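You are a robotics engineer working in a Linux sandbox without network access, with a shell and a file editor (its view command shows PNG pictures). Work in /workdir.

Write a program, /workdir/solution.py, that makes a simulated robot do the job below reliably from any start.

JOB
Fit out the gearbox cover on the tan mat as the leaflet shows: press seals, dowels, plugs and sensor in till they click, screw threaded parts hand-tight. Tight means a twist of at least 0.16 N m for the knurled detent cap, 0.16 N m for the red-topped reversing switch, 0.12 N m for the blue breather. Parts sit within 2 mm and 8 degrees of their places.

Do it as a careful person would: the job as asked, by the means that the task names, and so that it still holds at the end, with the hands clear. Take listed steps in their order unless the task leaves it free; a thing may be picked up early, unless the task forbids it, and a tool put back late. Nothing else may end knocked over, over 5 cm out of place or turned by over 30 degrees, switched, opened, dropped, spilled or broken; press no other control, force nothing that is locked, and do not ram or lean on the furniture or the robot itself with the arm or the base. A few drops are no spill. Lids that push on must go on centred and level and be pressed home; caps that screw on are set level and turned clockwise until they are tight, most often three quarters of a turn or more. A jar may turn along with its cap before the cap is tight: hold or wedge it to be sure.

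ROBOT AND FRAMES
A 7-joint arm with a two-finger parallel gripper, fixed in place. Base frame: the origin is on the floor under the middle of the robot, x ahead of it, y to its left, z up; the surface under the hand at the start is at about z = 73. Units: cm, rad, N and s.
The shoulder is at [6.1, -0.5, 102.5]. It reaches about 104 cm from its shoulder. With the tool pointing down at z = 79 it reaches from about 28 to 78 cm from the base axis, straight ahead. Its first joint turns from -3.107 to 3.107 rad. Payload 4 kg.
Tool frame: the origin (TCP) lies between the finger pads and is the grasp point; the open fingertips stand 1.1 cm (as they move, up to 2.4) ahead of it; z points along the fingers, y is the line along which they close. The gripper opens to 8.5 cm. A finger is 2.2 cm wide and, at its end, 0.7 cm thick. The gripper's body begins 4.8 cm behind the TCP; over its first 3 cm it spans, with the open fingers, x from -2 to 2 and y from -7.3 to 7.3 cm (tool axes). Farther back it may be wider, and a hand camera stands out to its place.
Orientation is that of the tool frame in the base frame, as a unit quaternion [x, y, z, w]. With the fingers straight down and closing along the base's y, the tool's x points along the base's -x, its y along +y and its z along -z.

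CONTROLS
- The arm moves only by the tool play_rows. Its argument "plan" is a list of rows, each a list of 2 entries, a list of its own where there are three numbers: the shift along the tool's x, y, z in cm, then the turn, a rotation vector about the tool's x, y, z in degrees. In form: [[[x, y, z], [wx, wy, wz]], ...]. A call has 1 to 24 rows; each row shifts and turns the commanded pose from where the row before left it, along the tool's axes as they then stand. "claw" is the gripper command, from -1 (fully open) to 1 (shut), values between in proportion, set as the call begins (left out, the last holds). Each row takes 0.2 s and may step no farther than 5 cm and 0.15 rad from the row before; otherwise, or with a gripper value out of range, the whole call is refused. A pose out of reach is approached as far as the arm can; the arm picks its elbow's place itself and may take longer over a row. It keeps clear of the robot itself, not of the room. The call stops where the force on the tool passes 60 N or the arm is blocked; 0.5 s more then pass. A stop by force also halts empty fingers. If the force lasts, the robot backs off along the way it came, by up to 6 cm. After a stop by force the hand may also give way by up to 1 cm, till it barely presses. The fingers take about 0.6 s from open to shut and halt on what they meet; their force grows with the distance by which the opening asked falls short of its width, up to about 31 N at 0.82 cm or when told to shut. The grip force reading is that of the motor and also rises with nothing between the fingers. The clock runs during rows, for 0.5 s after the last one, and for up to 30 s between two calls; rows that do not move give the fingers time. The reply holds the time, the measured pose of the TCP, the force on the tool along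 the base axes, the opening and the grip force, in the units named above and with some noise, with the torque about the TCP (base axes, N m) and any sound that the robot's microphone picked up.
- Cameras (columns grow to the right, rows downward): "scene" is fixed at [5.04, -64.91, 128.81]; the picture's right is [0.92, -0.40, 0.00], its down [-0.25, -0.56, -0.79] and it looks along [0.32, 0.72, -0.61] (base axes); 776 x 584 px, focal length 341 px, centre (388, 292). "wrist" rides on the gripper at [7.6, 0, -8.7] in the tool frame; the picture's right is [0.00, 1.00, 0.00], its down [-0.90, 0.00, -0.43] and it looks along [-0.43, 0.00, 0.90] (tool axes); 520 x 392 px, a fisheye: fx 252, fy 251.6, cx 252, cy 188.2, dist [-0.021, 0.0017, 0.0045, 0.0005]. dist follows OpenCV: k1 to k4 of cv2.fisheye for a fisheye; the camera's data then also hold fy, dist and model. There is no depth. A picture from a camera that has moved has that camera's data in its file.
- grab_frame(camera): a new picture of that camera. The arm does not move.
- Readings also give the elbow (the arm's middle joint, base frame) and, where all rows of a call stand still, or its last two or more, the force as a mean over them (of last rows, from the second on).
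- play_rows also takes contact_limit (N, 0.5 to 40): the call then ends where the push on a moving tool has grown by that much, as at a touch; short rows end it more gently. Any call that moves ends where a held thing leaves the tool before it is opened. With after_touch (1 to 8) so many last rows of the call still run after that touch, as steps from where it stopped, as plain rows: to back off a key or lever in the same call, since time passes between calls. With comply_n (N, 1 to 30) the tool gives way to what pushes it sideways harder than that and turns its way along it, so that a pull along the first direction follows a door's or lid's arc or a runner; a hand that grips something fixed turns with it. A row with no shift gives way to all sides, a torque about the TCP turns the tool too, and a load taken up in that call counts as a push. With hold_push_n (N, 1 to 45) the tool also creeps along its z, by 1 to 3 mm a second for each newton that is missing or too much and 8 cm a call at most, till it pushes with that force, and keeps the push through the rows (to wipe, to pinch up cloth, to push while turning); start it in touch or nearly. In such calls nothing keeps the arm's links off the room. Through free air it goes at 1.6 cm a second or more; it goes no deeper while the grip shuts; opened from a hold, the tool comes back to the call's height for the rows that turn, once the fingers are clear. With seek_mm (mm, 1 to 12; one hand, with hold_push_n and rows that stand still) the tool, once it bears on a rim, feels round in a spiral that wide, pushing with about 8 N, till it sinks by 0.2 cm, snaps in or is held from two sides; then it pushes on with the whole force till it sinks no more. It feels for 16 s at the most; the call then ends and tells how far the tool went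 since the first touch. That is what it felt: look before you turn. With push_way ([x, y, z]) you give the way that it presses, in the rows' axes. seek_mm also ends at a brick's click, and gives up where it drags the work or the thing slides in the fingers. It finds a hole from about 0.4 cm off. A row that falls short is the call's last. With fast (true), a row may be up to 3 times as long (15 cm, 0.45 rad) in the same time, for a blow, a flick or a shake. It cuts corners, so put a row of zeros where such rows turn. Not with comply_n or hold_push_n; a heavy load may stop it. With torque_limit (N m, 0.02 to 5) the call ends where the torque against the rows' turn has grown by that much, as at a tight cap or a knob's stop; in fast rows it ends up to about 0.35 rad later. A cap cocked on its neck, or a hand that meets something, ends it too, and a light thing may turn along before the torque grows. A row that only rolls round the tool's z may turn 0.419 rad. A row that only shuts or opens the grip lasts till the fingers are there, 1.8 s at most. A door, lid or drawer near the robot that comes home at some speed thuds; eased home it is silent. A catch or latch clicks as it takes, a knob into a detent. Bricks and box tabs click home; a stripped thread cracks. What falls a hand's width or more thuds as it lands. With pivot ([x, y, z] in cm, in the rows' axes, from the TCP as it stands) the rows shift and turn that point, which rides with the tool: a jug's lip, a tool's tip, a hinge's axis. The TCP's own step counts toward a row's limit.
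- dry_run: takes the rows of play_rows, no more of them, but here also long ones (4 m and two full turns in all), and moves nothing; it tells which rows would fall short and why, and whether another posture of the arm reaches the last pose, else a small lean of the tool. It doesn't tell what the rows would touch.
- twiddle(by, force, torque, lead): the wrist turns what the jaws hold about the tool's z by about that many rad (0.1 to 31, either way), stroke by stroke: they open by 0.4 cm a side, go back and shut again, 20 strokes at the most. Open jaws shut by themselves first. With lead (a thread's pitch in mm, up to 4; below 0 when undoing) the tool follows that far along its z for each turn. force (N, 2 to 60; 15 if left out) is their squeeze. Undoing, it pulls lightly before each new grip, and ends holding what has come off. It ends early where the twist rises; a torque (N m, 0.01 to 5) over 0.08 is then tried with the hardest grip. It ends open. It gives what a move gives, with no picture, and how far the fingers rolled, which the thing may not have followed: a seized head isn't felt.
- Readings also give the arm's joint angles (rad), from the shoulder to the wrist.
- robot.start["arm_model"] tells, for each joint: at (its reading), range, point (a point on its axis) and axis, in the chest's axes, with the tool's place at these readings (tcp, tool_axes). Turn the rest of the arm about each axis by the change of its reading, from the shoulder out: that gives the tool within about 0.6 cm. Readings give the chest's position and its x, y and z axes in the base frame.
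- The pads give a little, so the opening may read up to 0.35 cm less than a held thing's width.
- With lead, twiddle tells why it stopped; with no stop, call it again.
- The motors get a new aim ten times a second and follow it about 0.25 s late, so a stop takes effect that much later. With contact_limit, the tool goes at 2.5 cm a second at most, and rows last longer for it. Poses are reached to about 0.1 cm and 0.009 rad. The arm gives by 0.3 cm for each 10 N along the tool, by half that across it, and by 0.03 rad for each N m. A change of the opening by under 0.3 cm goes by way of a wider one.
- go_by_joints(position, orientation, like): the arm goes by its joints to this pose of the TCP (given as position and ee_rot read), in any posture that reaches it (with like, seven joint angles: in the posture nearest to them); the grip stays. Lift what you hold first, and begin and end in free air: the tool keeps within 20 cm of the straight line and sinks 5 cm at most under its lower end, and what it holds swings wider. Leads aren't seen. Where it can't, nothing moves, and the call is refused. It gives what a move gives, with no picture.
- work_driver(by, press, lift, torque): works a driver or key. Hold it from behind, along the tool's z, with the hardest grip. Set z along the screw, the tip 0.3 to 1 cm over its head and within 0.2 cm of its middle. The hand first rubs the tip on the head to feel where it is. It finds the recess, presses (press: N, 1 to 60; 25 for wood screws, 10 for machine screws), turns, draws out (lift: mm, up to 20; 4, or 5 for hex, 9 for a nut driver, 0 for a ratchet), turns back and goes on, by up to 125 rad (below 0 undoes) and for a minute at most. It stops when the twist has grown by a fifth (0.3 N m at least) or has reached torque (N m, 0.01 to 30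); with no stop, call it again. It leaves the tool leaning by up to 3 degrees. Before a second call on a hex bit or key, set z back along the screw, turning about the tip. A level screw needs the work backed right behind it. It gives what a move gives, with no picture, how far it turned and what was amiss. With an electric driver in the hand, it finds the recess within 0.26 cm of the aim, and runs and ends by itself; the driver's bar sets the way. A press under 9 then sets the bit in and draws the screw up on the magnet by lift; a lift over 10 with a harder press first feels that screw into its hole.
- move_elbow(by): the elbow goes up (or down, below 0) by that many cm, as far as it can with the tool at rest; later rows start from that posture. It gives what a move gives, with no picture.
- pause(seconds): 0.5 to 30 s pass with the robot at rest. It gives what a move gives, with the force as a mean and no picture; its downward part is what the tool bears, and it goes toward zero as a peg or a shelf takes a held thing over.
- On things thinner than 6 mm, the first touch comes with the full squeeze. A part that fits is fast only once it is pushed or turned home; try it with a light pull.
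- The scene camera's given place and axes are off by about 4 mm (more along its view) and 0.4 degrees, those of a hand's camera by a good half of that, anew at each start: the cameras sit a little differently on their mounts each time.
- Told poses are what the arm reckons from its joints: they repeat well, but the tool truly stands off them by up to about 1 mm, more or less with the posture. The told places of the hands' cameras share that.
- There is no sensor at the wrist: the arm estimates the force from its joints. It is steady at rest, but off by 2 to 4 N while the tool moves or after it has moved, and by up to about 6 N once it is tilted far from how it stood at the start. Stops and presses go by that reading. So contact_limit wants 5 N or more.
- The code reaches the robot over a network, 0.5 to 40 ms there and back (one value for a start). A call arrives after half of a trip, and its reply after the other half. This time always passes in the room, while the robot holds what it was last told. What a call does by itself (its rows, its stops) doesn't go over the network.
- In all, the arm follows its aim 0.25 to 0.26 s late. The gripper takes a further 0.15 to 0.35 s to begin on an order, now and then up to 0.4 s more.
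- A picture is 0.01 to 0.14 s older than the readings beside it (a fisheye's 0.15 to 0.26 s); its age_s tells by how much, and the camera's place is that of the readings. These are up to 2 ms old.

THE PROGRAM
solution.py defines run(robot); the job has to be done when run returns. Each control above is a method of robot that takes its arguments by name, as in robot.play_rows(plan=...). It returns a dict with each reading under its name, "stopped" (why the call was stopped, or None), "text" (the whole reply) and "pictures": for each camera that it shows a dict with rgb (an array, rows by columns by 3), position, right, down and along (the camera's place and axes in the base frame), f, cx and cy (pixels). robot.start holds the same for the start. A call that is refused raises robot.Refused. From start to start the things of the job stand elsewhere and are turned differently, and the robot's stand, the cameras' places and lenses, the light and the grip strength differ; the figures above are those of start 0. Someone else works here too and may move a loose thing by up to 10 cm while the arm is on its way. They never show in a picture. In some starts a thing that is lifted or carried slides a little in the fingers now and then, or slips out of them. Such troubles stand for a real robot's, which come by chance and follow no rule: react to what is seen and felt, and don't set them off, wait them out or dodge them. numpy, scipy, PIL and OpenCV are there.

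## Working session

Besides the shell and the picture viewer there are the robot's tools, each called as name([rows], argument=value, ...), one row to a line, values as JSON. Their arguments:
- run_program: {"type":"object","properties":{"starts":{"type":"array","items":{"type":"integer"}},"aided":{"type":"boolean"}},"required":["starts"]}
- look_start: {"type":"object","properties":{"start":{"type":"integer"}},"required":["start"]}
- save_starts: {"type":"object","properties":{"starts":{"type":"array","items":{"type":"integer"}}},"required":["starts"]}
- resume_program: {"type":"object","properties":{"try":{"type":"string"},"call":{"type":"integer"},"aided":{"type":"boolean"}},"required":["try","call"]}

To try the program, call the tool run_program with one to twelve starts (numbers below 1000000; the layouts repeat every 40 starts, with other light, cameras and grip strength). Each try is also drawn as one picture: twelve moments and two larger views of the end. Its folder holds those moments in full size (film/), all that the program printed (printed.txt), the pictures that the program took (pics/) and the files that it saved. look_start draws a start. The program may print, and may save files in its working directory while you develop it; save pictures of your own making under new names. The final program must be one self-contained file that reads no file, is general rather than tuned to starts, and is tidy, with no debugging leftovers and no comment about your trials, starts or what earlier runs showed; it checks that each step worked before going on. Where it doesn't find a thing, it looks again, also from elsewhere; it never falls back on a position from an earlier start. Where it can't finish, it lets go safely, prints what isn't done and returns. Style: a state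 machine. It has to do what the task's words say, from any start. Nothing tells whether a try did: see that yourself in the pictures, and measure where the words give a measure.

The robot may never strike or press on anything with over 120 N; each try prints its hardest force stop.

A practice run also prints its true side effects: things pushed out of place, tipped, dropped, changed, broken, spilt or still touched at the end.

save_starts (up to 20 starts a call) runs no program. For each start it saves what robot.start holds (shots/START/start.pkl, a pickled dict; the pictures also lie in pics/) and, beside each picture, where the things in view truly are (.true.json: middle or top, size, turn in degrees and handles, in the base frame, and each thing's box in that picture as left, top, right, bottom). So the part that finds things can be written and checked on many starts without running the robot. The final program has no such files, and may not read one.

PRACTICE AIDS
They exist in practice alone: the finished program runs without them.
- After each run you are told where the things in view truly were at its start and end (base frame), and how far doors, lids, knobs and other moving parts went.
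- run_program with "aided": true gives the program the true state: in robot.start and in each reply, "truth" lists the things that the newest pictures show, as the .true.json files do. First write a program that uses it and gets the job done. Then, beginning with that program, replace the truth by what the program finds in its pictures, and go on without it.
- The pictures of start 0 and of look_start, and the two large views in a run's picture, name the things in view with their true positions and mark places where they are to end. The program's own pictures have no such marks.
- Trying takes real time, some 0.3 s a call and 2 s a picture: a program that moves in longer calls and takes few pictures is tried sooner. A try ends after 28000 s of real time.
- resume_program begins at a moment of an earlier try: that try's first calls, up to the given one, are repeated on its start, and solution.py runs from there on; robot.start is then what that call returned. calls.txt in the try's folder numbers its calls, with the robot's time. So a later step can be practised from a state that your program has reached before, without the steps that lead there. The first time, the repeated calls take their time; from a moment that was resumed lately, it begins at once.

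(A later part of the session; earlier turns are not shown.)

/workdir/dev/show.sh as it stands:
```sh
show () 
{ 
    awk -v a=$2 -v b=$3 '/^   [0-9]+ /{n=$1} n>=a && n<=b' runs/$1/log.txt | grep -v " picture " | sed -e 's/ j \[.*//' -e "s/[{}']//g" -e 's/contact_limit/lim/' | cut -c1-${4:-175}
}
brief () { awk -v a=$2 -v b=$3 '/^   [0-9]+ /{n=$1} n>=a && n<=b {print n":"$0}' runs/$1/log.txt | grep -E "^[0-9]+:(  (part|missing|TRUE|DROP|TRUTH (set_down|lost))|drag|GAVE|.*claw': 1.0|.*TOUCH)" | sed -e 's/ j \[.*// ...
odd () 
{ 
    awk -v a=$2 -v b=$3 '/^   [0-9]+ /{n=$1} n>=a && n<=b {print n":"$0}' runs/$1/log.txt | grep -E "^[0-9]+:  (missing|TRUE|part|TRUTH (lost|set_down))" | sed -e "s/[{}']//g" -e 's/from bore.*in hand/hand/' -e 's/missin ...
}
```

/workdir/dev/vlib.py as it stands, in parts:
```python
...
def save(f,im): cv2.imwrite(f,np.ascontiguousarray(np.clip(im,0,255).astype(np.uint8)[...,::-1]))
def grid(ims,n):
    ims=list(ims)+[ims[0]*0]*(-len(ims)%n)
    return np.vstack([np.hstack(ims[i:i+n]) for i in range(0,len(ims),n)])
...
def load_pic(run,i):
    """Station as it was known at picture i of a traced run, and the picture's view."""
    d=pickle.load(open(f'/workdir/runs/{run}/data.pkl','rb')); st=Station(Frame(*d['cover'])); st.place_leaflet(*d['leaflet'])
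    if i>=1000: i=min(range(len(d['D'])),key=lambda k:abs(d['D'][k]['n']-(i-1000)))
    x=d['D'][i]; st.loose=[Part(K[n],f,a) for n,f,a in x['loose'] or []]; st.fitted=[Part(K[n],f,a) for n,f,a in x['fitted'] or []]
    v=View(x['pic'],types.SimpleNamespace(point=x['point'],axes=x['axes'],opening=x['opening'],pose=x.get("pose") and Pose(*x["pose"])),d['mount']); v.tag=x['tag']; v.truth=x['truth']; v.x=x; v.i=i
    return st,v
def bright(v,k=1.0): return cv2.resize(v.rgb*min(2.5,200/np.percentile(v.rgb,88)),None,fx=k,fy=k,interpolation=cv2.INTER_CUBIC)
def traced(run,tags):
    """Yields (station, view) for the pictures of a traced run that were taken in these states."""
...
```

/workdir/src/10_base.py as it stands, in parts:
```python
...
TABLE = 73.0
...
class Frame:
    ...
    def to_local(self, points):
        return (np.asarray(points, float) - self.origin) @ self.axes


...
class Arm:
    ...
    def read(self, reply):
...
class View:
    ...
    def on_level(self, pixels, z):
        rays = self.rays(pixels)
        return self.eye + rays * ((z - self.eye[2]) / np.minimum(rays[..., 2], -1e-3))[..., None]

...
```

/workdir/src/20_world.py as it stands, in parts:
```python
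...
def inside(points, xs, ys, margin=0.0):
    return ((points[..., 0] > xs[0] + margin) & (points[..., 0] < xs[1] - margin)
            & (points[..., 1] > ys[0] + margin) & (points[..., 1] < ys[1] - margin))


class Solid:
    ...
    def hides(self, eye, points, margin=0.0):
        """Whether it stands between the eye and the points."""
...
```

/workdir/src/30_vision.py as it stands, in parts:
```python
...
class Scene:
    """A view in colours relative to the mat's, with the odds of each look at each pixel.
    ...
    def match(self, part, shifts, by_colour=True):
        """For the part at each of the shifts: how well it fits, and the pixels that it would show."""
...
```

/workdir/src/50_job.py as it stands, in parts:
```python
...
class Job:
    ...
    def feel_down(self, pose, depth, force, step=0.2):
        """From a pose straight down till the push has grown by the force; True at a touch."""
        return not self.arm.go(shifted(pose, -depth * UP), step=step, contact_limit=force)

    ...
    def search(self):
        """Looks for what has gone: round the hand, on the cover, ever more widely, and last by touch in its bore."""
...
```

View /tmp/o.png

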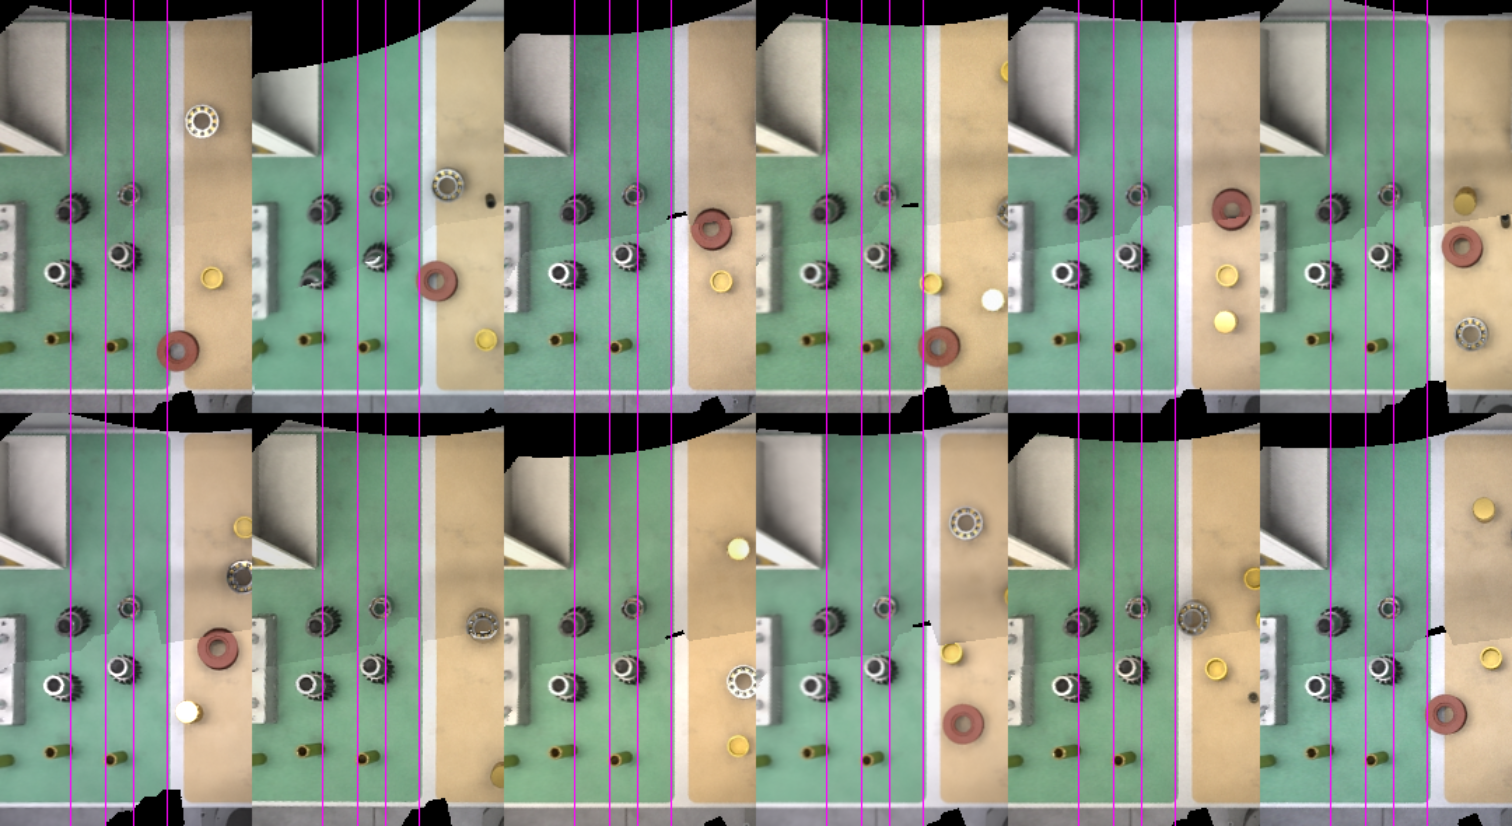

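```bash
cd /workdir && . dev/show.sh; show 021_start202 84 125 165; echo ======; show 021_start203 68 100 165
```

```text
   84 t160 12 claw: -0.41 p[62.29, -3.94, 81.49] f[-2, 2, 0] w6.05 g0.0 
pick small oil seal/small sw 105 tilt 0
  part [62.34 -3.95 73.  ] axis [-0. -0.  1.] q 1.87 grip cost 0.37 w 4.5 open 6.0 tilt 0
   86 t162 1 claw: -0.41 p[62.43, -3.98, 79.59] f[-2, 3, -1] w6.05 g0.0 
   87 t162 1  p[62.35, -3.94, 77.82] f[-1, 1, 1] w6.05 g0.0 
   88 t164 5 lim: 10 p[62.28, -3.9, 75.43] f[0, 1, 0] w6.05 g0.1 
   89 t164 1  p[62.43, -3.96, 75.62] f[-2, 2, 0] w6.05 g0.0 
   90 t165 1  p[62.2, -3.96, 75.64] f[-2, 1, 0] w6.05 g0.1 
   91 t166 1  p[62.43, -3.93, 75.54] f[0, 1, 0] w6.05 g0.1 
   92 t168 3 claw: 0.2 p[62.43, -3.92, 75.66] f[-1, 0, 2] w3.4 g4.9 
   93 t169 4  p[62.44, -3.94, 78.57] f[0, 0, -1] w3.37 g4.3 
carry small oil seal/small sw 105 tilt 0
   94 t174 20  p[52.37, 33.53, 82.75] f[-1, 1, -1] w3.37 g4.5 
set_in small oil seal/small sw -30 tilt -0
   95 t175 5 lim: 8 p[52.32, 33.38, 80.5] f[-1, 1, 1] w3.37 g3.7 
   96 t176 1  p[52.3, 33.51, 80.66] f[-2, 1, 1] w3.37 g4.5 
   97 t177 2 claw: 0.08 p[52.24, 33.49, 80.68] f[-1, 1, 0] w3.96 g0.3 
   98 t182 22  p[52.46, 33.69, 80.22] f[-3, 0, 6] w4.03 g1.1 
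   99 t184 3 claw: -0.22 p[52.46, 33.71, 80.26] f[-3, 1, 0] w5.24 g0.1 
   100 t185 2  p[52.34, 33.48, 81.75] f[0, 1, -1] w5.24 g0.2 
   101 t186 2  p[52.32, 33.51, 83.81] f[-2, 0, -3] w5.24 g0.1 
press small oil seal/small sw -30 tilt 0
   102 t188 5 claw: 0.32 p[52.3, 33.44, 82.75] f[-2, 1, 0] w2.92 g0.0 
   103 t189 3 lim: 8 p[52.24, 33.42, 81.34] f[-1, 2, -2] w2.92 g0.1 
   104 t192 15 lim: 14 p[52.23, 33.53, 80.6] f[-2, 0, 1] w2.84 g0.1 stopped in row 15: TOUCH
   105 t193 1  p[52.32, 33.42, 80.84] f[-2, 2, 0] w2.81 g0.1 
   106 t197 15 lim: 26 p[52.14, 33.74, 80.38] f[-8, 1, 18] w3.01 g4.2 
   107 t197 1  p[52.27, 33.58, 80.47] f[-7, 2, 15] w2.92 g3.3 
   108 t202 16 lim: 40 p[52.11, 33.86, 80.25] f[-16, 2, 38] w3.24 g13.0 
   109 t203 1  p[52.29, 33.61, 80.36] f[0, 0, -1] w4.19 g1.5 stopped in row 1: the held thing left the tool; the commanded pose is now the measured one
   110 t204 1  p[52.32, 33.52, 84.35] f[0, 1, 1] w2.88 g0.0 
retake small oil seal/small sw 0 tilt 0
   111 t206 5 claw: -0.29 p[52.48, 33.73, 83.13] f[-1, 1, -1] w5.47 g0.0 
   112 t208 8 lim: 8 p[52.39, 33.67, 80.29] f[-1, 1, 1] w5.47 g0.1 
   113 t209 3 claw: 0.2 p[52.4, 33.71, 80.33] f[-1, 2, -1] w3.4 g1.3 
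take_out small oil seal/small sw -30 tilt 1
   114 t211 7 lim: 15 p[52.4, 33.66, 82.72] f[-1, 0, 0] w3.4 g0.1 
lost small oil seal/small sw -30 tilt 1
   115 t212 5  p[52.4, 33.67, 82.69] f[-2, 1, -2] w3.4 g0.1 
   116 t213 1  p[52.36, 33.65, 85.75] f[-2, 1, -1] w3.4 g0.1 
search small oil seal/small sw -30 tilt 1
   117 t215 7 claw: -1.0 p[48.61, 37.08, 84.88] f[0, 0, 0] w8.51 g0.1 
   119 t219 18 claw: -1.0 p[51.27, 26.66, 84.95] f[-1, 1, 0] w8.51 g0.1 
   121 t225 24 claw: -1.0 p[52.71, 28.95, 85.97] f[-3, 1, -1] w8.51 g0.1 
   123 t227 6 claw: -1.0 p[41.72, 37.98, 85.87] f[1, 2, -2] w8.51 g0.0 
   125 t231 13 claw: -1.0 p[45.11, 25.32, 92.09] f[-3, 2, -1] w8.51 g0.0 
======
   68 t127 1 claw: -0.69 p[41.81, 15.75, 79.4] f[0, -2, 0] w7.16 g0.1 
   69 t128 1  p[41.86, 15.66, 77.48] f[1, -1, 1] w7.16 g0.0 
   70 t130 5 lim: 10 p[41.8, 15.7, 75.33] f[0, 0, -1] w7.16 g0.0 
   71 t131 3 claw: -0.08 p[41.82, 15.69, 75.43] f[0, 0, 2] w4.64 g2.7 
   72 t132 4  p[41.73, 15.65, 78.38] f[-1, 0, -2] w4.64 g2.5 
carry large oil seal/large sw 45 tilt 0
   73 t136 16  p[57.42, -11.29, 82.59] f[0, 1, -1] w4.64 g2.1 
set_in large oil seal/large sw 0 tilt -0
   74 t138 5 lim: 8 p[57.36, -11.26, 80.41] f[1, 0, 1] w4.64 g2.5 
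   75 t138 1  p[57.3, -11.3, 80.57] f[1, 1, -1] w4.64 g2.2 
   76 t140 2 claw: -0.2 p[57.27, -11.26, 80.52] f[3, 0, -1] w5.16 g1.3 
   77 t145 22  p[57.26, -11.33, 79.58] f[1, 0, 0] w5.08 g1.6 
   78 t147 3 claw: -0.51 p[57.26, -11.33, 79.56] f[1, 0, -1] w6.44 g0.0 
   79 t148 2  p[57.25, -11.3, 81.62] f[1, -2, -1] w6.44 g0.1 
   80 t148 2  p[57.24, -11.29, 83.55] f[2, 0, -1] w6.44 g0.1 
press large oil seal/large sw 0 tilt 0
   81 t150 1 claw: 0.04 p[57.31, -11.28, 82.87] f[1, 0, 0] w4.04 g0.1 
   82 t151 3 lim: 8 p[57.32, -11.31, 81.38] f[1, -2, 1] w4.04 g0.0 
   83 t153 16 lim: 14 p[57.33, -11.29, 81.13] f[-1, 1, 1] w4.08 g0.3 stopped in row 11: TOUCH
   84 t154 1  p[57.25, -11.33, 81.34] f[0, 1, -1] w4.04 g0.1 
   85 t158 19 lim: 26 p[57.23, -11.36, 81.11] f[-2, -1, 3] w4.08 g1.0 stopped in row 17: TOUCH
   86 t159 1  p[57.28, -11.22, 81.19] f[0, 1, 0] w4.04 g0.2 
   87 t159 1  p[57.26, -11.28, 84.53] f[1, 0, -2] w4.04 g0.1 
retake large oil seal/large sw -0 tilt 0
   88 t161 1 claw: -0.58 p[57.28, -11.4, 82.47] f[0, -1, 0] w6.76 g0.0 
   89 t163 8 lim: 8 p[57.31, -11.3, 79.56] f[0, -1, 0] w6.76 g0.2 
   90 t165 3 claw: -0.08 p[57.3, -11.25, 79.59] f[-1, 0, 0] w5.53 g41.3 
take_out large oil seal/large sw 0 tilt 0
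   91 t167 8 lim: 15 p[57.31, -11.28, 82.71] f[0, 0, -3] w5.43 g39.1 
set_down large oil seal/large sw 0 tilt 0
   92 t170 14  p[41.0, 12.74, 77.74] f[1, 0, -2] w5.53 g40.9 
   93 t172 4 lim: 8 p[41.01, 12.81, 76.44] f[-1, 0, -1] w5.49 g40.1 stopped in row 4: TOUCH
   94 t174 3 claw: -0.62 p[41.02, 12.81, 76.45] f[0, 0, 0] w6.96 g0.1 
   95 t174 2  p[41.02, 12.82, 78.5] f[0, 0, -1] w6.96 g0.0 
   96 t175 2  p[41.06, 12.79, 80.47] f[0, -1, -1] w6.96 g0.1 
inspect large oil seal/large sw -15 tilt 0
   97 t178 9 claw: -1.0 p[38.61, 16.26, 84.94] f[0, -2, 0] w8.52 g0.1 
   99 t182 19 claw: -1.0 p[38.07, 7.27, 84.91] f[2, 0, 0] w8.52 g0.0 
  missing [] odd []
choose large oil seal/large sw 66 tilt 12
```

```bash
cd /workdir && . dev/show.sh; show 021_start203 24 66 150 | head -60; echo ...; show 021_start203 100 125 150; export OMP_NUM_THREADS=1 && cat > /tmp/a.py <<'E'
exec(open('/workdir/dev/vlib.py').read())
ims=[bright(load_pic('021_start203',1000+n)[1]) for n in (98,100,102)]+[bright(load_pic('021_start202',1000+n)[1]) for n in (118,120,122)]
save('/tmp/o.png',grid(ims,3))
E
python /tmp/a.py
```

```text
  missing [] odd []
next_step  sw -0 tilt 12
choose large ball bearing/large sw -0 tilt 12
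approach large ball bearing/large sw -0 tilt 12
   25 t71 14 claw: -0.46 p[60.62, 5.32, 81.87] f[1, 0, -1] w6.2 g0.1 
pick large ball bearing/large sw 0 tilt 0
  part [60.86  5.26 73.  ] axis [0. 0. 1.] q 1.54 grip cost 0.00 w 4.7 open 6.2 tilt 0
   27 t72 1 claw: -0.46 p[60.93, 5.27, 79.95] f[1, 0, 0] w6.2 g0.1 
   28 t72 1  p[60.89, 5.3, 78.05] f[1, 0, -1] w6.24 g0.1 
   29 t74 5 lim: 10 p[60.77, 5.24, 75.84] f[0, 0, -2] w6.24 g0.1 
   30 t75 1  p[60.94, 5.28, 75.97] f[0, 0, 0] w6.2 g0.1 
   31 t75 1  p[60.79, 5.22, 75.84] f[0, -2, 0] w6.2 g0.1 
   32 t76 1  p[60.85, 5.25, 75.91] f[-1, -1, 0] w6.2 g0.1 
   33 t78 3 claw: 1.0 p[60.89, 5.3, 75.91] f[0, -1, 0] w4.68 g41.2 
   34 t79 4  p[60.8, 5.29, 78.87] f[2, -1, -2] w4.68 g41.5 
carry large ball bearing/large sw 0 tilt -0
   35 t82 9  p[57.36, -11.33, 82.39] f[0, -1, -2] w4.68 g41.5 
set_in large ball bearing/large sw 0 tilt -0
   36 t83 5 lim: 8 p[57.33, -11.25, 80.12] f[1, 0, -2] w4.68 g41.4 
   37 t85 7 lim: 6 p[57.34, -11.28, 79.17] f[4, 0, -1] w4.68 g41.5 
   38 t86 3 claw: -0.27 p[57.3, -11.31, 79.16] f[1, -1, 0] w5.4 g0.2 
   39 t87 2  p[57.25, -11.31, 81.17] f[2, -1, 0] w5.4 g0.0 
   40 t88 2  p[57.35, -11.32, 83.21] f[2, 0, -1] w5.4 g0.0 
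press large ball bearing/large sw 0 tilt -0
   41 t90 1 claw: 0.27 p[57.24, -11.3, 82.35] f[2, 0, -2] w3.08 g0.1 
   42 t91 4 lim: 8 p[57.27, -11.25, 80.77] f[2, 1, 0] w3.08 g0.0 
   43 t93 11 lim: 6 p[57.3, -11.24, 80.05] f[1, 0, 0] w3.08 g0.1 stopped in row 10: TOUCH
   44 t94 1  p[57.3, -11.31, 80.4] f[2, 1, 0] w3.08 g0.1 
   45 t95 1  p[57.28, -11.32, 83.79] f[1, -2, 0] w3.08 g0.1 
done large ball bearing/large sw 0 tilt 0
next_step large ball bearing/large sw 0 tilt 0
choose small ball bearing/small sw 0 tilt 0
approach small ball bearing/small sw 0 tilt 0
   46 t97 8 claw: -0.18 p[39.34, -28.76, 82.05] f[0, 0, -1] w5.01 g0.0 
pick small ball bearing/small sw -0 tilt -0
  part [ 39.41 -28.82  73.  ] axis [0. 0. 1.] q 1.64 grip cost 0.03 w 3.5 open 5.0 tilt 0
   48 t98 1 claw: -0.18 p[39.43, -28.84, 80.0] f[0, -1, -2] w5.01 g0.1 
   49 t99 1  p[39.41, -28.82, 78.33] f[0, -2, -1] w5.01 g0.2 
   50 t100 5 lim: 10 p[39.48, -28.77, 75.99] f[0, 0, 0] w5.01 g0.1 
   51 t101 1  p[39.39, -28.82, 76.05] f[1, 0, -1] w5.01 g0.2 
   52 t103 3 claw: 1.0 p[39.4, -28.84, 76.06] f[1, -2, -1] w3.41 g41.7 
   53 t104 4  p[39.42, -28.86, 79.05] f[0, 0, -1] w3.41 g42.0 
carry small ball bearing/small sw 0 tilt 1
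   54 t107 14  p[60.5, -18.45, 82.36] f[0, 0, 0] w3.41 g41.7 
set_in small ball bearing/small sw -0 tilt 0
   55 t109 5 lim: 8 p[60.49, -18.58, 80.36] f[0, 0, 0] w3.41 g42.0 
   56 t110 1  p[60.48, -18.45, 80.33] f[0, -1, 0] w3.41 g41.6 
   57 t112 8 lim: 6 p[60.56, -18.43, 79.38] f[1, 0, -1] w3.41 g41.3 
   58 t113 3 claw: 0.03 p[60.57, -18.44, 79.37] f[1, 0, 0] w4.12 g0.0 
   59 t114 2  p[60.46, -18.43, 81.41] f[2, -1, -1] w4.12 g0.1 
   60 t115 2  p[60.45, -18.41, 83.36] f[1, -2, 0] w4.12 g0.1 
press small ball bearing/small sw -0 tilt 1
   61 t116 1 claw: 0.55 p[60.47, -18.5, 82.29] f[1, -2, 0] w1.92 g0.1 
   62 t118 3 lim: 8 p[60.57, -18.51, 80.78] f[2, 0, 1] w1.92 g0.1 
   63 t120 12 lim: 6 p[60.51, -18.45, 80.04] f[0, 2, -1] w1.92 g0.1 stopped in row 12: TOUCH
   64 t121 1  p[60.46, -18.52, 80.35] f[1, 1, -1] w1.92 g0.1 
   65 t122 1  p[60.42, -18.49, 83.75] f[1, -1, 0] w1.92 g0.1 
done small ball bearing/small sw 0 tilt 0
next_step small ball bearing/small sw 0 tilt 0
choose large oil seal/large sw 0 tilt 0
...
  missing [] odd []
choose large oil seal/large sw 66 tilt 12
   101 t186 7  p[45.1, -15.41, 104.13] f[0, 0, 1] w8.52 g0.1 
   102 t191 go_by_joints  p[45.31, -15.53, 104.04] f[1, -1, 2] w8.52 g0.1 
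approach large oil seal/large sw -0 tilt -0
   103 t194 11 claw: -0.69 p[41.15, 12.65, 81.18] f[0, -1, 1] w7.24 g0.0 
pick large oil seal/large sw 0 tilt 0
  part [40.84 12.6  73.  ] axis [0. 0. 1.] q 1.71 grip cost 0.00 w 5.7 open 7.2 tilt 0
   105 t195 1 claw: -0.69 p[40.81, 12.63, 79.4] f[0, 0, 0] w7.24 g0.0 
   106 t196 1  p[40.81, 12.52, 77.56] f[2, -1, 1] w7.24 g0.0 
   107 t197 5 lim: 10 p[40.92, 12.61, 75.3] f[0, 0, 1] w7.24 g0.0 
   108 t198 1  p[40.83, 12.55, 75.42] f[1, 0, 0] w7.24 g0.0 
   109 t199 3 claw: -0.08 p[40.83, 12.55, 75.43] f[1, 0, 0] w5.64 g38.0 
   110 t201 4  p[40.81, 12.61, 78.38] f[1, -1, -2] w5.36 g40.6 
carry large oil seal/large sw 0 tilt 0
   111 t205 15  p[57.18, -11.36, 82.69] f[1, 0, -1] w5.36 g40.5 
set_in large oil seal/large sw 0 tilt 0
   112 t206 5 lim: 8 p[57.28, -11.23, 80.5] f[1, -1, -3] w5.4 g39.9 
   113 t207 1  p[57.17, -11.28, 80.48] f[1, 0, -2] w5.4 g40.1 
   114 t208 1  p[57.36, -11.27, 80.5] f[1, 0, -1] w5.36 g39.6 
   115 t208 1  p[57.2, -11.3, 80.52] f[1, -1, -1] w5.36 g39.6 
   116 t210 2 claw: -0.2 p[57.22, -11.29, 80.48] f[0, -1, -1] w5.43 g15.6 
   117 t215 22  p[57.35, -11.35, 79.62] f[0, 0, -2] w5.43 g15.4 
   118 t216 3 claw: -0.51 p[57.37, -11.35, 79.6] f[0, 0, 0] w6.47 g0.1 
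   119 t217 2  p[57.3, -11.32, 81.59] f[0, 0, 0] w6.47 g0.1 
   120 t218 2  p[57.32, -11.32, 83.66] f[2, 0, 0] w6.47 g0.1 
press large oil seal/large sw -0 tilt 0
   121 t219 1 claw: 0.04 p[57.21, -11.27, 82.83] f[1, 0, 0] w4.08 g0.0 
   122 t220 3 lim: 8 p[57.39, -11.34, 81.35] f[0, 0, 0] w4.04 g0.1 
   123 t221 1  p[57.19, -11.25, 81.32] f[0, -1, -1] w4.08 g0.0 
   124 t222 1  p[57.35, -11.3, 81.34] f[1, 0, -1] w4.08 g0.1 
   125 t225 16 lim: 14 p[57.42, -11.29, 80.36] f[-4, 2, 12] w4.12 g1.7 heard: snap
```

View /tmp/o.png

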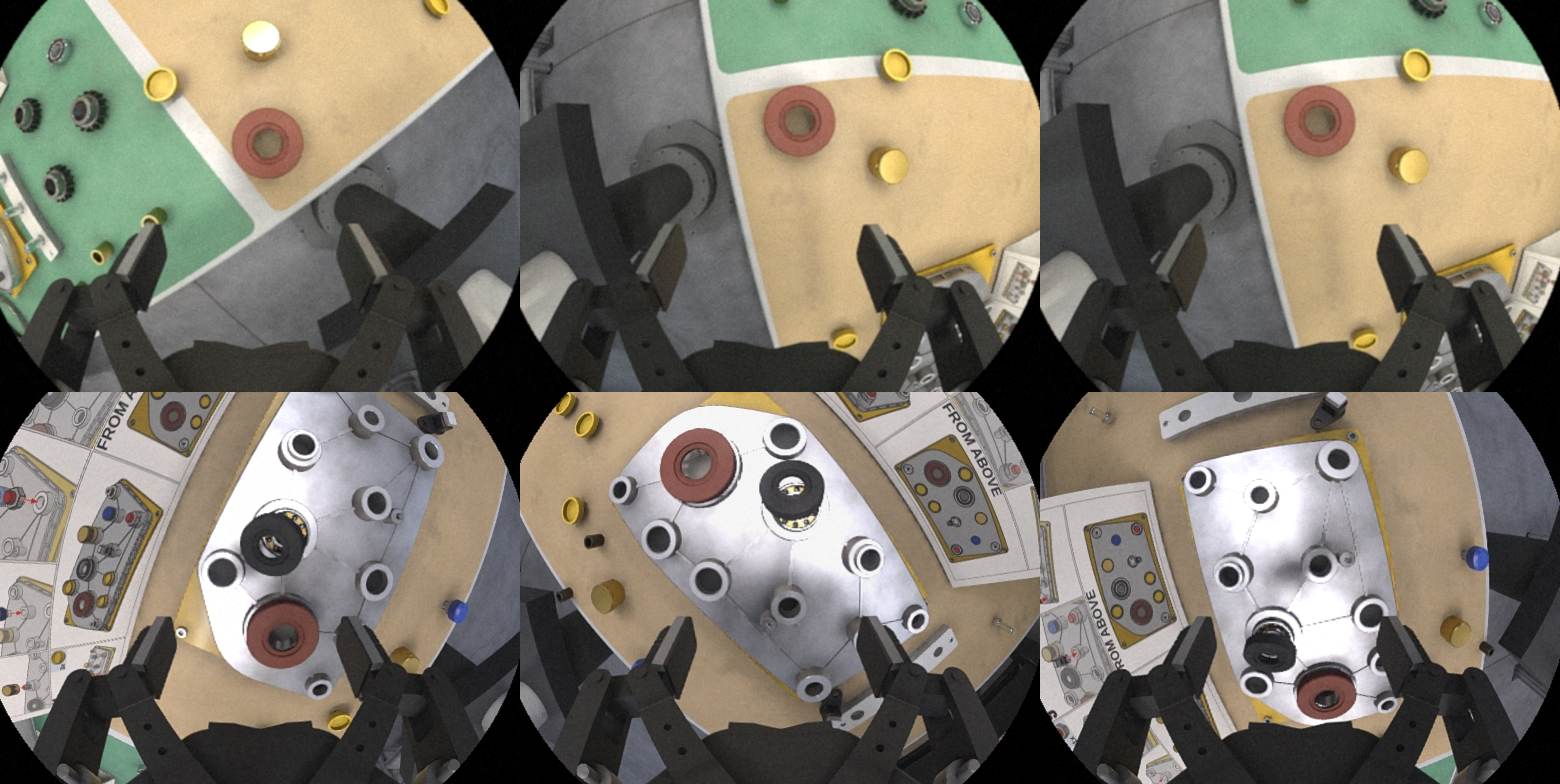

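```bash
cd /workdir && cat > dev/seals.py <<'E'
import re,glob,sys
rows=[]
for pat in sys.argv[1:]:
  for f in sorted(glob.glob(f'runs/{pat}/log.txt')):
    L=[l.rstrip() for l in open(f) if 'picture' not in l and 'TRUTH' not in l]
    for i,l in enumerate(L):
        if l.startswith('set_in') and 'oil seal' in l:
            k='L' if 'large oil' in l else 'S'; tilt=re.search(r'tilt (\S+)',l)[1]
            seg=[]
            for m in L[i+1:]:
                if not m.startswith('   ') and not m.startswith('press'): nxt=m.split()[0]; break
                seg.append(m)
            P=lambda m:[float(x) for x in re.search(r' p\[(.*?)\]',m)[1].split(',')]
            circ=[j for j,m in enumerate(seg) if re.match(r'   \d+ t\d+ (2\d|1[6-9])  p',m)]
            if not circ: continue
            c=seg[circ[0]]; b=seg[circ[0]-1]
            pr=[m for m in seg if re.search(r"limit': (14|26|40)",m)]
            g=lambda m:re.search(r' f(\[.*?\]) w(\S+) g(\S+)',m).groups()
            print(f.split('/')[1][:12].ljust(12),k,tilt.rjust(3),'pre',g(b)[1:], 'dz %.2f'%(P(b)[2]-P(c)[2]),g(c),'SNAP' if 'snap' in c else '','|',' '.join('%.2f%s'%(P(m)[2]-P(c)[2],'s' if 'snap' in m else '') for m in pr),nxt)
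E
python dev/seals.py '019_*' '021_*' '020_*' | sed -e "s/[()']//g" | cut -c1-120
```

```text
019_start124 L  -1 pre 5.21, 1.4 dz 0.73 [0, 1, 4], 5.47, 7.6  | 0.60s done
019_start124 S  -0 pre 4.01, 2.1 dz 0.27 [3, 0, 11], 4.03, 3.2  | 0.18s done
019_start133 L  -0 pre 5.12, 0.4 dz 0.82 [2, -1, 1], 5.16, 1.1  | 0.68s done
019_start133 S   0 pre 3.96, 2.0 dz 0.74 [1, -1, 1], 4.04, 2.8  | 0.57s done
019_start134 L  -0 pre 5.18, 1.0 dz 0.47 [2, 0, 6], 5.44, 12.2  | 0.33s done
019_start134 S   0 pre 3.9, 1.1 dz 0.72 [2, 1, 3], 4.03, 5.1  | 0.55s done
019_start138 L   6 pre 5.15, 0.9 dz 0.53 [2, -1, 6], 5.41, 9.2  | 0.16s done
019_start138 S  -0 pre 3.96, 1.2 dz 0.35 [0, 0, 6], 4.07, 6.4  | -0.03s done
019_start139 L  -0 pre 5.13, 0.4 dz 0.85 [-1, 0, -1], 5.13, 0.7  | 0.81s done
019_start139 S   0 pre 3.97, 1.5 dz 0.40 [1, 0, 4], 4.21, 8.8  | 0.17s done
019_start142 L  -0 pre 5.2, 1.0 dz 0.48 [0, 2, 7], 5.49, 9.6  | 0.42s done
019_start142 S  -0 pre 3.77, 0.0 dz 0.33 [-2, 0, 12], 4.0, 3.4 SNAP | 0.12 done
019_start149 L   0 pre 5.16, 0.4 dz 0.61 [0, 0, 5], 5.48, 9.9  | 0.60s done
019_start149 S   6 pre 5.4, 0.0 dz 0.32 [-1, -2, 9], 4.08, 2.8 SNAP | 0.13 done
019_start151 L   0 pre 5.12, 1.3 dz 0.81 [-1, 3, 1], 5.21, 3.9  | 0.75s done
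019_start151 S  -0 pre 3.92, 1.1 dz 0.17 [-2, 0, 9], 4.15, 8.0  | -0.01s done
019_start152 L   0 pre 5.17, 0.7 dz 0.71 [2, -1, 4], 5.48, 6.8  | 0.61s done
019_start152 S   0 pre 3.99, 1.0 dz 0.63 [1, -2, 4], 4.28, 7.2  | 0.49s done
019_start154 L  -0 pre 5.21, 1.6 dz 0.67 [-1, -2, 5], 5.35, 8.2  | 0.49s done
019_start154 S   0 pre 3.96, 1.2 dz 0.79 [-1, 0, 0], 4.01, 3.2  | 0.78s done
019_start155 L   0 pre 5.16, 0.8 dz 0.79 [2, -1, 2], 5.37, 6.0  | 0.59s done
019_start155 S   0 pre 3.97, 1.4 dz 0.35 [0, -2, 8], 4.16, 7.0  | 0.06s done
019_start156 L   0 pre 5.12, 0.8 dz 0.72 [1, -2, 0], 5.17, 1.4  | 0.57s done
019_start156 S   0 pre 3.81, 0.1 dz 0.85 [-2, 1, 2], 4.35, 12.0  | 0.61s done
021_start200 L  -0 pre 5.17, 1.5 dz 0.43 [1, 1, 8], 5.44, 11.7  | 0.23s done
021_start200 S   3 pre 3.94, 1.1 dz 0.60 [0, 0, 7], 4.22, 10.0  | 0.32s done
021_start201 L   0 pre 5.17, 1.0 dz 0.74 [4, -4, 1], 5.36, 9.0  | 1.15 0.63s done
021_start201 S  -0 pre 3.95, 1.0 dz 0.62 [0, -1, 6], 4.1, 7.7  | 0.40s done
021_start202 L  -0 pre 5.17, 0.7 dz 0.41 [-2, -1, 6], 5.4, 10.3  | 0.27s done
021_start202 S  -0 pre 3.96, 0.3 dz 0.46 [-3, 0, 6], 4.03, 1.1  | 0.38 0.16 0.03 retake
021_start202 S   0 pre 3.96, 0.0 dz 0.39 [-1, 2, 7], 4.0, 0.7 SNAP | 0.11 done
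021_start203 L  -0 pre 5.16, 1.3 dz 0.94 [1, 0, 0], 5.08, 1.6  | 1.55 1.53 retake
021_start203 L   0 pre 5.43, 15.6 dz 0.86 [0, 0, -2], 5.43, 15.4  | 0.74s done
021_start203 S   6 pre 4.0, 2.1 dz 0.91 [0, 0, 0], 4.28, 14.5  | 0.56s done
021_start205 L   0 pre 5.19, 0.9 dz 0.72 [0, 0, 2], 5.49, 7.1  | 0.59s done
021_start205 S  -0 pre 3.87, 0.0 dz 0.49 [0, -1, 6], 3.87, 1.1 SNAP | 0.09 done
021_start206 S   0 pre 3.96, 1.4 dz 0.85 [0, 3, 5], 4.1, 8.5  | 0.53s done
021_start207 L   0 pre 5.19, 1.5 dz 0.84 [1, -2, 2], 5.28, 3.2  | 0.75s done
021_start207 S  -0 pre 3.96, 0.9 dz 0.20 [0, 0, 10], 4.12, 8.0  | 0.10s done
021_start208 L  -0 pre 5.15, 1.8 dz 0.73 [-1, 0, 7], 5.27, 6.2  | 0.67s done
021_start208 S  -0 pre 3.91, 1.5 dz 0.96 [4, 0, 4], 4.0, 3.8  | 0.74s done
021_start209 L  -0 pre 5.15, 1.1 dz 0.71 [-1, -2, 7], 5.4, 7.2  | 0.60s done
021_start209 S   0 pre 4.0, 1.7 dz 0.80 [2, -3, 1], 4.03, 2.8  | 0.48s done
021_start210 L   0 pre 5.17, 1.2 dz 0.97 [2, 0, 1], 5.21, 3.2  | 0.78s done
021_start210 S   0 pre 3.88, 0.1 dz 0.46 [0, -1, 7], 3.88, 0.7 SNAP | 0.11 done
021_start228 L  -0 pre 5.17, 1.4 dz 0.72 [0, -1, 0], 5.17, 1.6  | 0.75s done
021_start228 S   0 pre 4.05, 1.6 dz 0.69 [0, 0, 4], 4.24, 7.8  | 0.39s done
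021_start237 L  -0 pre 5.21, 1.1 dz 0.71 [-1, -1, 7], 5.41, 6.8  | 0.49s done
021_start237 S   0 pre 3.89, 0.1 dz 0.49 [-1, -1, 7], 3.89, 0.4 SNAP | 0.12 done
020_start160 L   0 pre 5.15, 1.1 dz 0.60 [-2, -1, 5], 5.47, 9.2  | 0.45s done
020_start160 S   0 pre 3.92, 0.0 dz 0.37 [-2, 2, 7], 4.0, 2.4  | 0.17s done
020_start161 L  -0 pre 5.14, 1.5 dz 0.71 [0, -1, 4], 5.4, 6.5  | 0.57s done
020_start161 S   0 pre 3.92, 0.3 dz 0.36 [-2, -2, 7], 4.03, 3.0  | 0.49 0.06s done
020_start162 L   0 pre 5.17, 1.7 dz 0.78 [-3, 0, 1], 5.28, 2.9  | 0.75s done
020_start162 S   0 pre 3.91, 0.0 dz 0.49 [0, -3, 8], 4.05, 3.1  | 0.66 retake
020_start163 L   0 pre 5.2, 1.2 dz 0.69 [1, 0, 4], 5.44, 6.9  | 0.59s done
020_start163 S  -0 pre 3.89, 0.0 dz 0.49 [-2, 0, 7], 3.92, 1.2 SNAP | 0.12 done
020_start165 L   0 pre 5.17, 1.1 dz 0.64 [-1, 1, 5], 5.43, 7.0  | 0.48s done
020_start167 L   0 pre 5.16, 0.2 dz 0.47 [1, 2, 5], 5.36, 9.6  | 0.20s done
020_start167 S   0 pre 3.96, 1.5 dz 0.70 [0, -1, -1], 3.96, 1.4  | 0.74s done
020_start170 L   0 pre 5.17, 1.2 dz 0.73 [-1, 0, 2], 5.32, 4.9  | 0.49s done
020_start170 S  -0 pre 4.29, 0.0 dz 0.48 [-3, -1, 6], 3.91, 1.1  | 0.09s done
020_start172 L   0 pre 5.22, 1.6 dz 0.80 [-1, 0, 5], 5.51, 7.5 SNAP | 0.61 done
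020_start172 S   1 pre 3.92, 0.8 dz 0.90 [0, 2, 1], 4.03, 2.4  | 0.75s done
020_start177 L  -0 pre 5.2, 1.8 dz 0.79 [0, -2, 5], 5.28, 5.5  | 0.57s done
020_start177 S  -0 pre 3.95, 1.7 dz 0.78 [0, 0, 1], 3.95, 1.7  | 0.56s done
020_start179 L   0 pre 5.2, 0.2 dz 0.61 [-2, -1, 4], 5.53, 13.8  | 0.62s done
```

```bash
cd /workdir && for r in 019_start149 019_start142 021_start205 021_start210 021_start237 020_start162 020_start170 021_start208 019_start133; do echo "== $r"; awk '/^pick small oil/{f=1} f&&/^done/{exit} f' runs/$r/log.txt | grep -v -e picture -e '^[a-z]' -e ' part ' | awk '/claw.: 0.2}/{f=1} f' | sed -e "s/[{}']//g" -e 's/contact_limit/lim/' -e 's/from bore/bore/' | cut -c1-135 | head -11 | grep -v " 1  p"; done
```

```text
== 019_start149
   91 t176 3 claw: 0.2 p[79.19, 7.1, 75.67] f[1, -1, 2] w3.56 g3.7 
   92 t177 4  p[79.13, 7.1, 78.63] f[0, 1, 1] w3.56 g3.1 
   93 t181 15  p[59.26, 26.21, 82.84] f[0, -1, 2] w3.56 g3.4 
   94 t182 5 lim: 8 p[59.34, 26.21, 80.58] f[0, -1, 2] w3.56 g2.9 
   96 t185 2 claw: 0.08 p[59.27, 26.25, 80.64] f[1, -1, 1] w5.4 g0.0 
   97 t189 21  p[59.38, 26.25, 80.32] f[-1, -2, 9] w4.08 g2.8 heard: snap
   98 t192 3 claw: -0.22 p[59.37, 26.25, 80.38] f[2, -1, 2] w5.21 g0.1 
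   99 t192 2  p[59.06, 26.18, 81.75] f[0, 0, 0] w5.21 g0.1 
   100 t193 2  p[58.87, 26.17, 83.76] f[1, 0, 0] w5.21 g0.0 
   101 t195 3 claw: 0.32 p[59.33, 26.21, 82.78] f[1, 0, 2] w2.92 g0.0 
== 019_start142
   93 t165 3 claw: 0.2 p[61.22, -1.7, 75.58] f[2, 0, 3] w3.56 g3.6 
   94 t166 4  p[61.23, -1.73, 78.53] f[2, 0, 1] w3.56 g3.3 
   95 t170 16  p[59.3, 26.17, 82.66] f[1, 0, 1] w3.56 g2.8 
   96 t171 5 lim: 8 p[59.42, 26.11, 80.53] f[0, 0, 3] w3.56 g2.7 
   99 t174 2 claw: 0.08 p[59.39, 26.17, 80.6] f[-1, 0, -1] w3.77 g0.0 
   100 t179 22  p[59.57, 26.23, 80.27] f[-2, 0, 12] w4.0 g3.4 heard: snap
   101 t181 3 claw: -0.22 p[59.6, 26.25, 80.23] f[1, -1, 3] w5.15 g0.1 
   102 t182 2  p[59.46, 26.17, 81.74] f[1, 1, 0] w5.15 g0.1 
   103 t183 2  p[59.51, 26.17, 83.73] f[0, 1, 1] w5.15 g0.1 
== 021_start205
   99 t170 3 claw: 0.2 p[71.29, -11.6, 75.69] f[-1, -1, 2] w3.6 g2.7 
   100 t171 4  p[71.18, -11.59, 78.58] f[1, -2, 1] w3.6 g3.0 
   101 t176 21  p[59.3, 26.31, 82.75] f[-1, -1, 1] w3.6 g3.0 
   102 t177 5 lim: 8 p[59.38, 26.32, 80.6] f[0, -1, 1] w3.6 g3.5 
   103 t178 2 claw: 0.08 p[59.4, 26.31, 80.69] f[-1, -2, 1] w3.87 g0.0 
   104 t183 22  p[59.41, 26.32, 80.2] f[0, -1, 6] w3.87 g1.1 heard: snap
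   105 t185 3 claw: -0.22 p[59.4, 26.34, 80.22] f[0, -1, 0] w5.28 g0.1 
   106 t186 2  p[59.39, 26.34, 81.8] f[0, -1, 0] w5.28 g0.0 
   107 t187 2  p[59.39, 26.33, 83.85] f[0, -1, 1] w5.28 g0.0 
   108 t188 3 claw: 0.32 p[59.45, 26.27, 82.73] f[-1, -2, 1] w2.88 g0.1 
   109 t189 3 lim: 8 p[59.44, 26.38, 81.35] f[0, -2, 0] w2.88 g0.1 
== 021_start210
   132 t238 3 claw: 0.2 p[58.11, 15.86, 75.69] f[0, -1, 2] w3.5 g3.7 
   133 t240 4  p[58.05, 15.86, 78.54] f[0, 0, 1] w3.5 g3.7 
   134 t243 14  p[59.55, 40.49, 82.74] f[0, 0, 0] w3.5 g3.8 
   135 t244 5 lim: 8 p[59.51, 40.34, 80.58] f[1, 0, 1] w3.5 g3.7 
   137 t246 2 claw: 0.08 p[59.52, 40.48, 80.73] f[0, 0, 0] w3.88 g0.1 
   138 t251 22  p[59.62, 40.47, 80.27] f[0, -1, 7] w3.88 g0.7 heard: snap
   139 t253 3 claw: -0.22 p[59.59, 40.46, 80.28] f[0, 0, 1] w5.28 g0.0 
   140 t254 2  p[59.55, 40.5, 81.87] f[0, 0, -1] w5.28 g0.1 
   141 t255 2  p[59.52, 40.45, 83.84] f[0, 0, 1] w5.28 g0.0 
   142 t257 5 claw: 0.32 p[59.48, 40.46, 82.83] f[0, 1, 2] w2.89 g0.2 
== 021_start237
   109 t197 3 claw: 0.2 p[67.42, 6.75, 75.68] f[-1, 0, 1] w3.4 g4.4 
   110 t198 4  p[67.33, 6.78, 78.64] f[2, 2, 0] w3.4 g4.1 
   111 t203 20  p[55.95, 44.01, 82.52] f[-1, 0, 0] w3.4 g3.5 
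   112 t204 4 lim: 8 p[55.83, 43.97, 80.64] f[0, 0, 1] w3.4 g5.0 
   113 t206 2 claw: 0.08 p[55.83, 43.97, 80.67] f[2, 0, -1] w3.89 g0.1 
   114 t210 21  p[55.82, 44.02, 80.18] f[-1, -1, 7] w3.89 g0.4 heard: snap
   115 t212 3 claw: -0.22 p[55.79, 44.0, 80.18] f[-1, 0, 1] w5.15 g0.1 
   116 t213 2  p[55.81, 44.0, 81.87] f[1, 0, -2] w5.15 g0.2 
   117 t214 2  p[55.77, 43.98, 83.83] f[1, -1, 0] w5.15 g0.0 
   118 t216 5 claw: 0.32 p[55.86, 43.99, 82.8] f[2, 1, 0] w2.87 g0.0 
   119 t217 3 lim: 8 p[55.77, 44.03, 81.34] f[1, 2, 0] w2.87 g0.0 
== 020_start162
   152 t281 3 claw: 0.2 p[62.45, -3.96, 75.66] f[1, -2, 1] w3.59 g3.8 
   153 t283 4  p[62.37, -4.01, 78.58] f[-1, 0, -1] w3.55 g3.4 
  TRUTH carry [62.4, -4.1, 76.5] yaw 154.0 tilt 0 z [75.9, 77.1] bore [ 10.16 -37.51] in hand off [-0.05  0.01 -0.03]
   155 t287 20  p[52.28, 33.48, 82.71] f[-1, -1, 0] w3.55 g3.3 
  TRUTH set_in [52.2, 33.5, 80.6] yaw 59.0 tilt 0 z [80.0, 81.2] bore [-0.04  0.09] in hand off [-0.03 -0.03 -0.  ]
   157 t289 5 lim: 8 p[52.34, 33.32, 80.62] f[-2, 0, 1] w3.55 g2.9 
   161 t292 2 claw: 0.08 p[52.33, 33.47, 80.74] f[-2, 0, 0] w3.91 g0.0 
   162 t297 22  p[52.44, 33.42, 80.25] f[0, -3, 8] w4.05 g3.1 
== 020_start170
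   169 t280 3 claw: 0.2 p[58.57, 15.66, 75.78] f[-2, -2, -1] w3.57 g3.8 
   170 t281 4  p[58.53, 15.71, 78.71] f[-2, -1, -3] w3.57 g2.9 
  TRUTH set_down [57.9, 15.9, 76.5] yaw -146.0 tilt 2 z [75.8, 77.1] bore [ -1.4  -24.49] in hand off [ 0.06 -0.05 -0.06]
  DROP flip at [56.3 19.8 79.5] local [-13.2 -10.9  79.5] tilt 77
   172 t286 16  p[56.31, 19.83, 79.51] f[-1, 1, 0] w3.57 g3.5 
   173 t287 4 claw: -0.53 p[56.31, 19.78, 79.46] f[-1, 0, -2] w6.54 g0.1 
  TRUTH lost [56.1, 19.2, 73.6] yaw -21.0 tilt 180 z [73.0, 74.1] bore [ -3.2  -21.19] in hand off [-8.24  0.47 -0.84]
   176 t290 5  p[56.31, 19.76, 81.49] f[-1, 0, -1] w6.54 g0.1 
   178 t295 11  p[40.31, 23.96, 104.08] f[-1, 0, -1] w6.54 g0.0 
== 021_start208
   106 t188 3 claw: 0.2 p[18.83, -59.12, 75.67] f[0, 1, 5] w3.47 g4.5 
   107 t189 4  p[18.82, -59.15, 78.58] f[1, 2, 1] w3.47 g3.6 
   108 t192 13  p[40.3, -59.5, 82.91] f[0, 1, 2] w3.47 g4.1 
   109 t194 5 lim: 8 p[40.38, -59.47, 80.54] f[0, 1, 2] w3.47 g3.9 
   110 t195 2 claw: 0.08 p[40.42, -59.48, 80.67] f[0, 0, 2] w3.91 g1.5 
   111 t200 22  p[40.55, -59.41, 79.71] f[4, 0, 4] w4.0 g3.8 
   112 t202 3 claw: -0.22 p[40.38, -59.43, 79.72] f[-1, 1, 2] w5.21 g0.0 
   113 t202 2  p[40.4, -59.47, 81.75] f[1, 1, 2] w5.21 g0.1 
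   114 t203 2  p[40.43, -59.48, 83.83] f[1, 1, 2] w5.21 g0.1 
   115 t204 3 claw: 0.32 p[40.33, -59.48, 82.74] f[2, 1, 2] w2.88 g0.1 
   116 t206 3 lim: 8 p[40.43, -59.42, 81.35] f[0, 1, 1] w2.88 g0.1 
== 019_start133
   104 t204 3 claw: 0.2 p[83.96, -2.93, 75.7] f[2, 0, 1] w3.44 g4.0 
   105 t206 4  p[83.97, -2.94, 78.68] f[2, 0, 0] w3.4 g4.7 
   106 t208 8  p[70.52, -0.36, 78.18] f[0, 0, 1] w3.4 g4.2 
   107 t210 4 lim: 8 p[70.55, -0.46, 76.28] f[1, 0, 0] w3.4 g4.2 
   108 t211 6 lim: 5 p[70.56, -0.44, 75.7] f[2, -1, 0] w3.4 g4.5 
   109 t213 3 claw: -0.34 p[70.56, -0.44, 75.7] f[1, -1, 0] w5.68 g0.1 
   110 t214 2  p[70.09, -0.28, 77.68] f[0, 0, 0] w5.68 g0.1 
   111 t215 2  p[69.75, -0.21, 79.6] f[2, 0, 0] w5.68 g0.0 
   112 t216 5 claw: -0.41 p[70.68, -0.42, 81.61] f[1, 0, 1] w5.96 g0.0 
   114 t218 1 claw: -0.41 p[70.75, -0.63, 79.6] f[0, 0, 0] w5.96 g0.0 
```

```bash
cd /workdir && export OMP_NUM_THREADS=1
cat > /tmp/a.py <<'E'
exec(open('/workdir/dev/vlib.py').read())
out=[]
for run in sorted(glob.glob('runs/021_*')+glob.glob('runs/019_*')):
    T=list(traced(run,['survey','search','inspect','approach']))
    for st,v in T[:40]:
        H,W=v.grey.shape
        P=v.on_level(np.stack(np.meshgrid(np.arange(W),np.arange(H)),-1),TABLE); local=st.cover.to_local(P); r=P-v.eye
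        m=inside(local,(-21,31),(38.4,49))&(v.free>0)&(-r[...,2]>0.6*np.linalg.norm(r,axis=-1))&~st.leaflet.hides(v.eye,P,0.3)
        if m.sum()<500: continue
        c=Scene(v,st).colours[m]; g=c[c[:,1]<-0.18]
        if len(g)>100: out.append(g[np.random.randint(len(g),size=200)])
A=np.vstack(out); print(len(out)); print(np.percentile(A,[1,5,25,50,75,95,99],axis=0).round(2))
M=np.array([np.median(o,0) for o in out]); print(M.mean(0),M.std(0))
E
python /tmp/a.py; cat dev/ed.py; cat dev/ev_survey2.py
```

```text
218
[[-0.62 -0.34  0.02]
 [-0.23 -0.33  0.04]
 [-0.11 -0.31  0.05]
 [-0.07 -0.3   0.06]
 [-0.03 -0.28  0.07]
 [ 0.03 -0.26  0.08]
 [ 0.08 -0.22  0.09]]
[-0.06713115 -0.29548448  0.06054389] [0.03189219 0.00877619 0.00635881]
def sub(f,a,b,n=1):
    s=open(f).read(); assert s.count(a)>=1,(f,a); assert n==0 or s.count(a)==1,('many',f,a); open(f,'w').write(s.replace(a,b))
B,W,V,S,P,J=['/workdir/src/'+x for x in ('10_base.py','20_world.py','30_vision.py','35_search.py','40_plan.py','50_job.py')]
"""The survey's recognition on the first ten pictures of later runs; prints what does not stand or is missing."""
exec(open('/workdir/dev/vlib.py').read())
cv2.setNumThreads(1)
from multiprocessing import Pool
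def one(r):
    L=list(traced(r,('survey',)))[:10]; st=L[0][0]; st.loose=[]
    SS=[Scene(v,st) for s,v in L]; t0=time.process_time(); F=find_parts(SS,st,[t.kind for t in STEPS])
    return f"{r.split('/')[-1]} {len(F)} {time.process_time()-t0:.0f}s minq {min(p.score/max(p.shown,1) for p in F):.2f} "+' '.join(f'{p.kind.name[-8:]} {p.axes[2,2]:.2f}' for p in F if not p.standing)
with Pool(2) as P: print(' | '.join(P.map(one,sorted(sum((glob.glob('/workdir/runs/'+a) for a in sys.argv[1:]),[])),1)))
```

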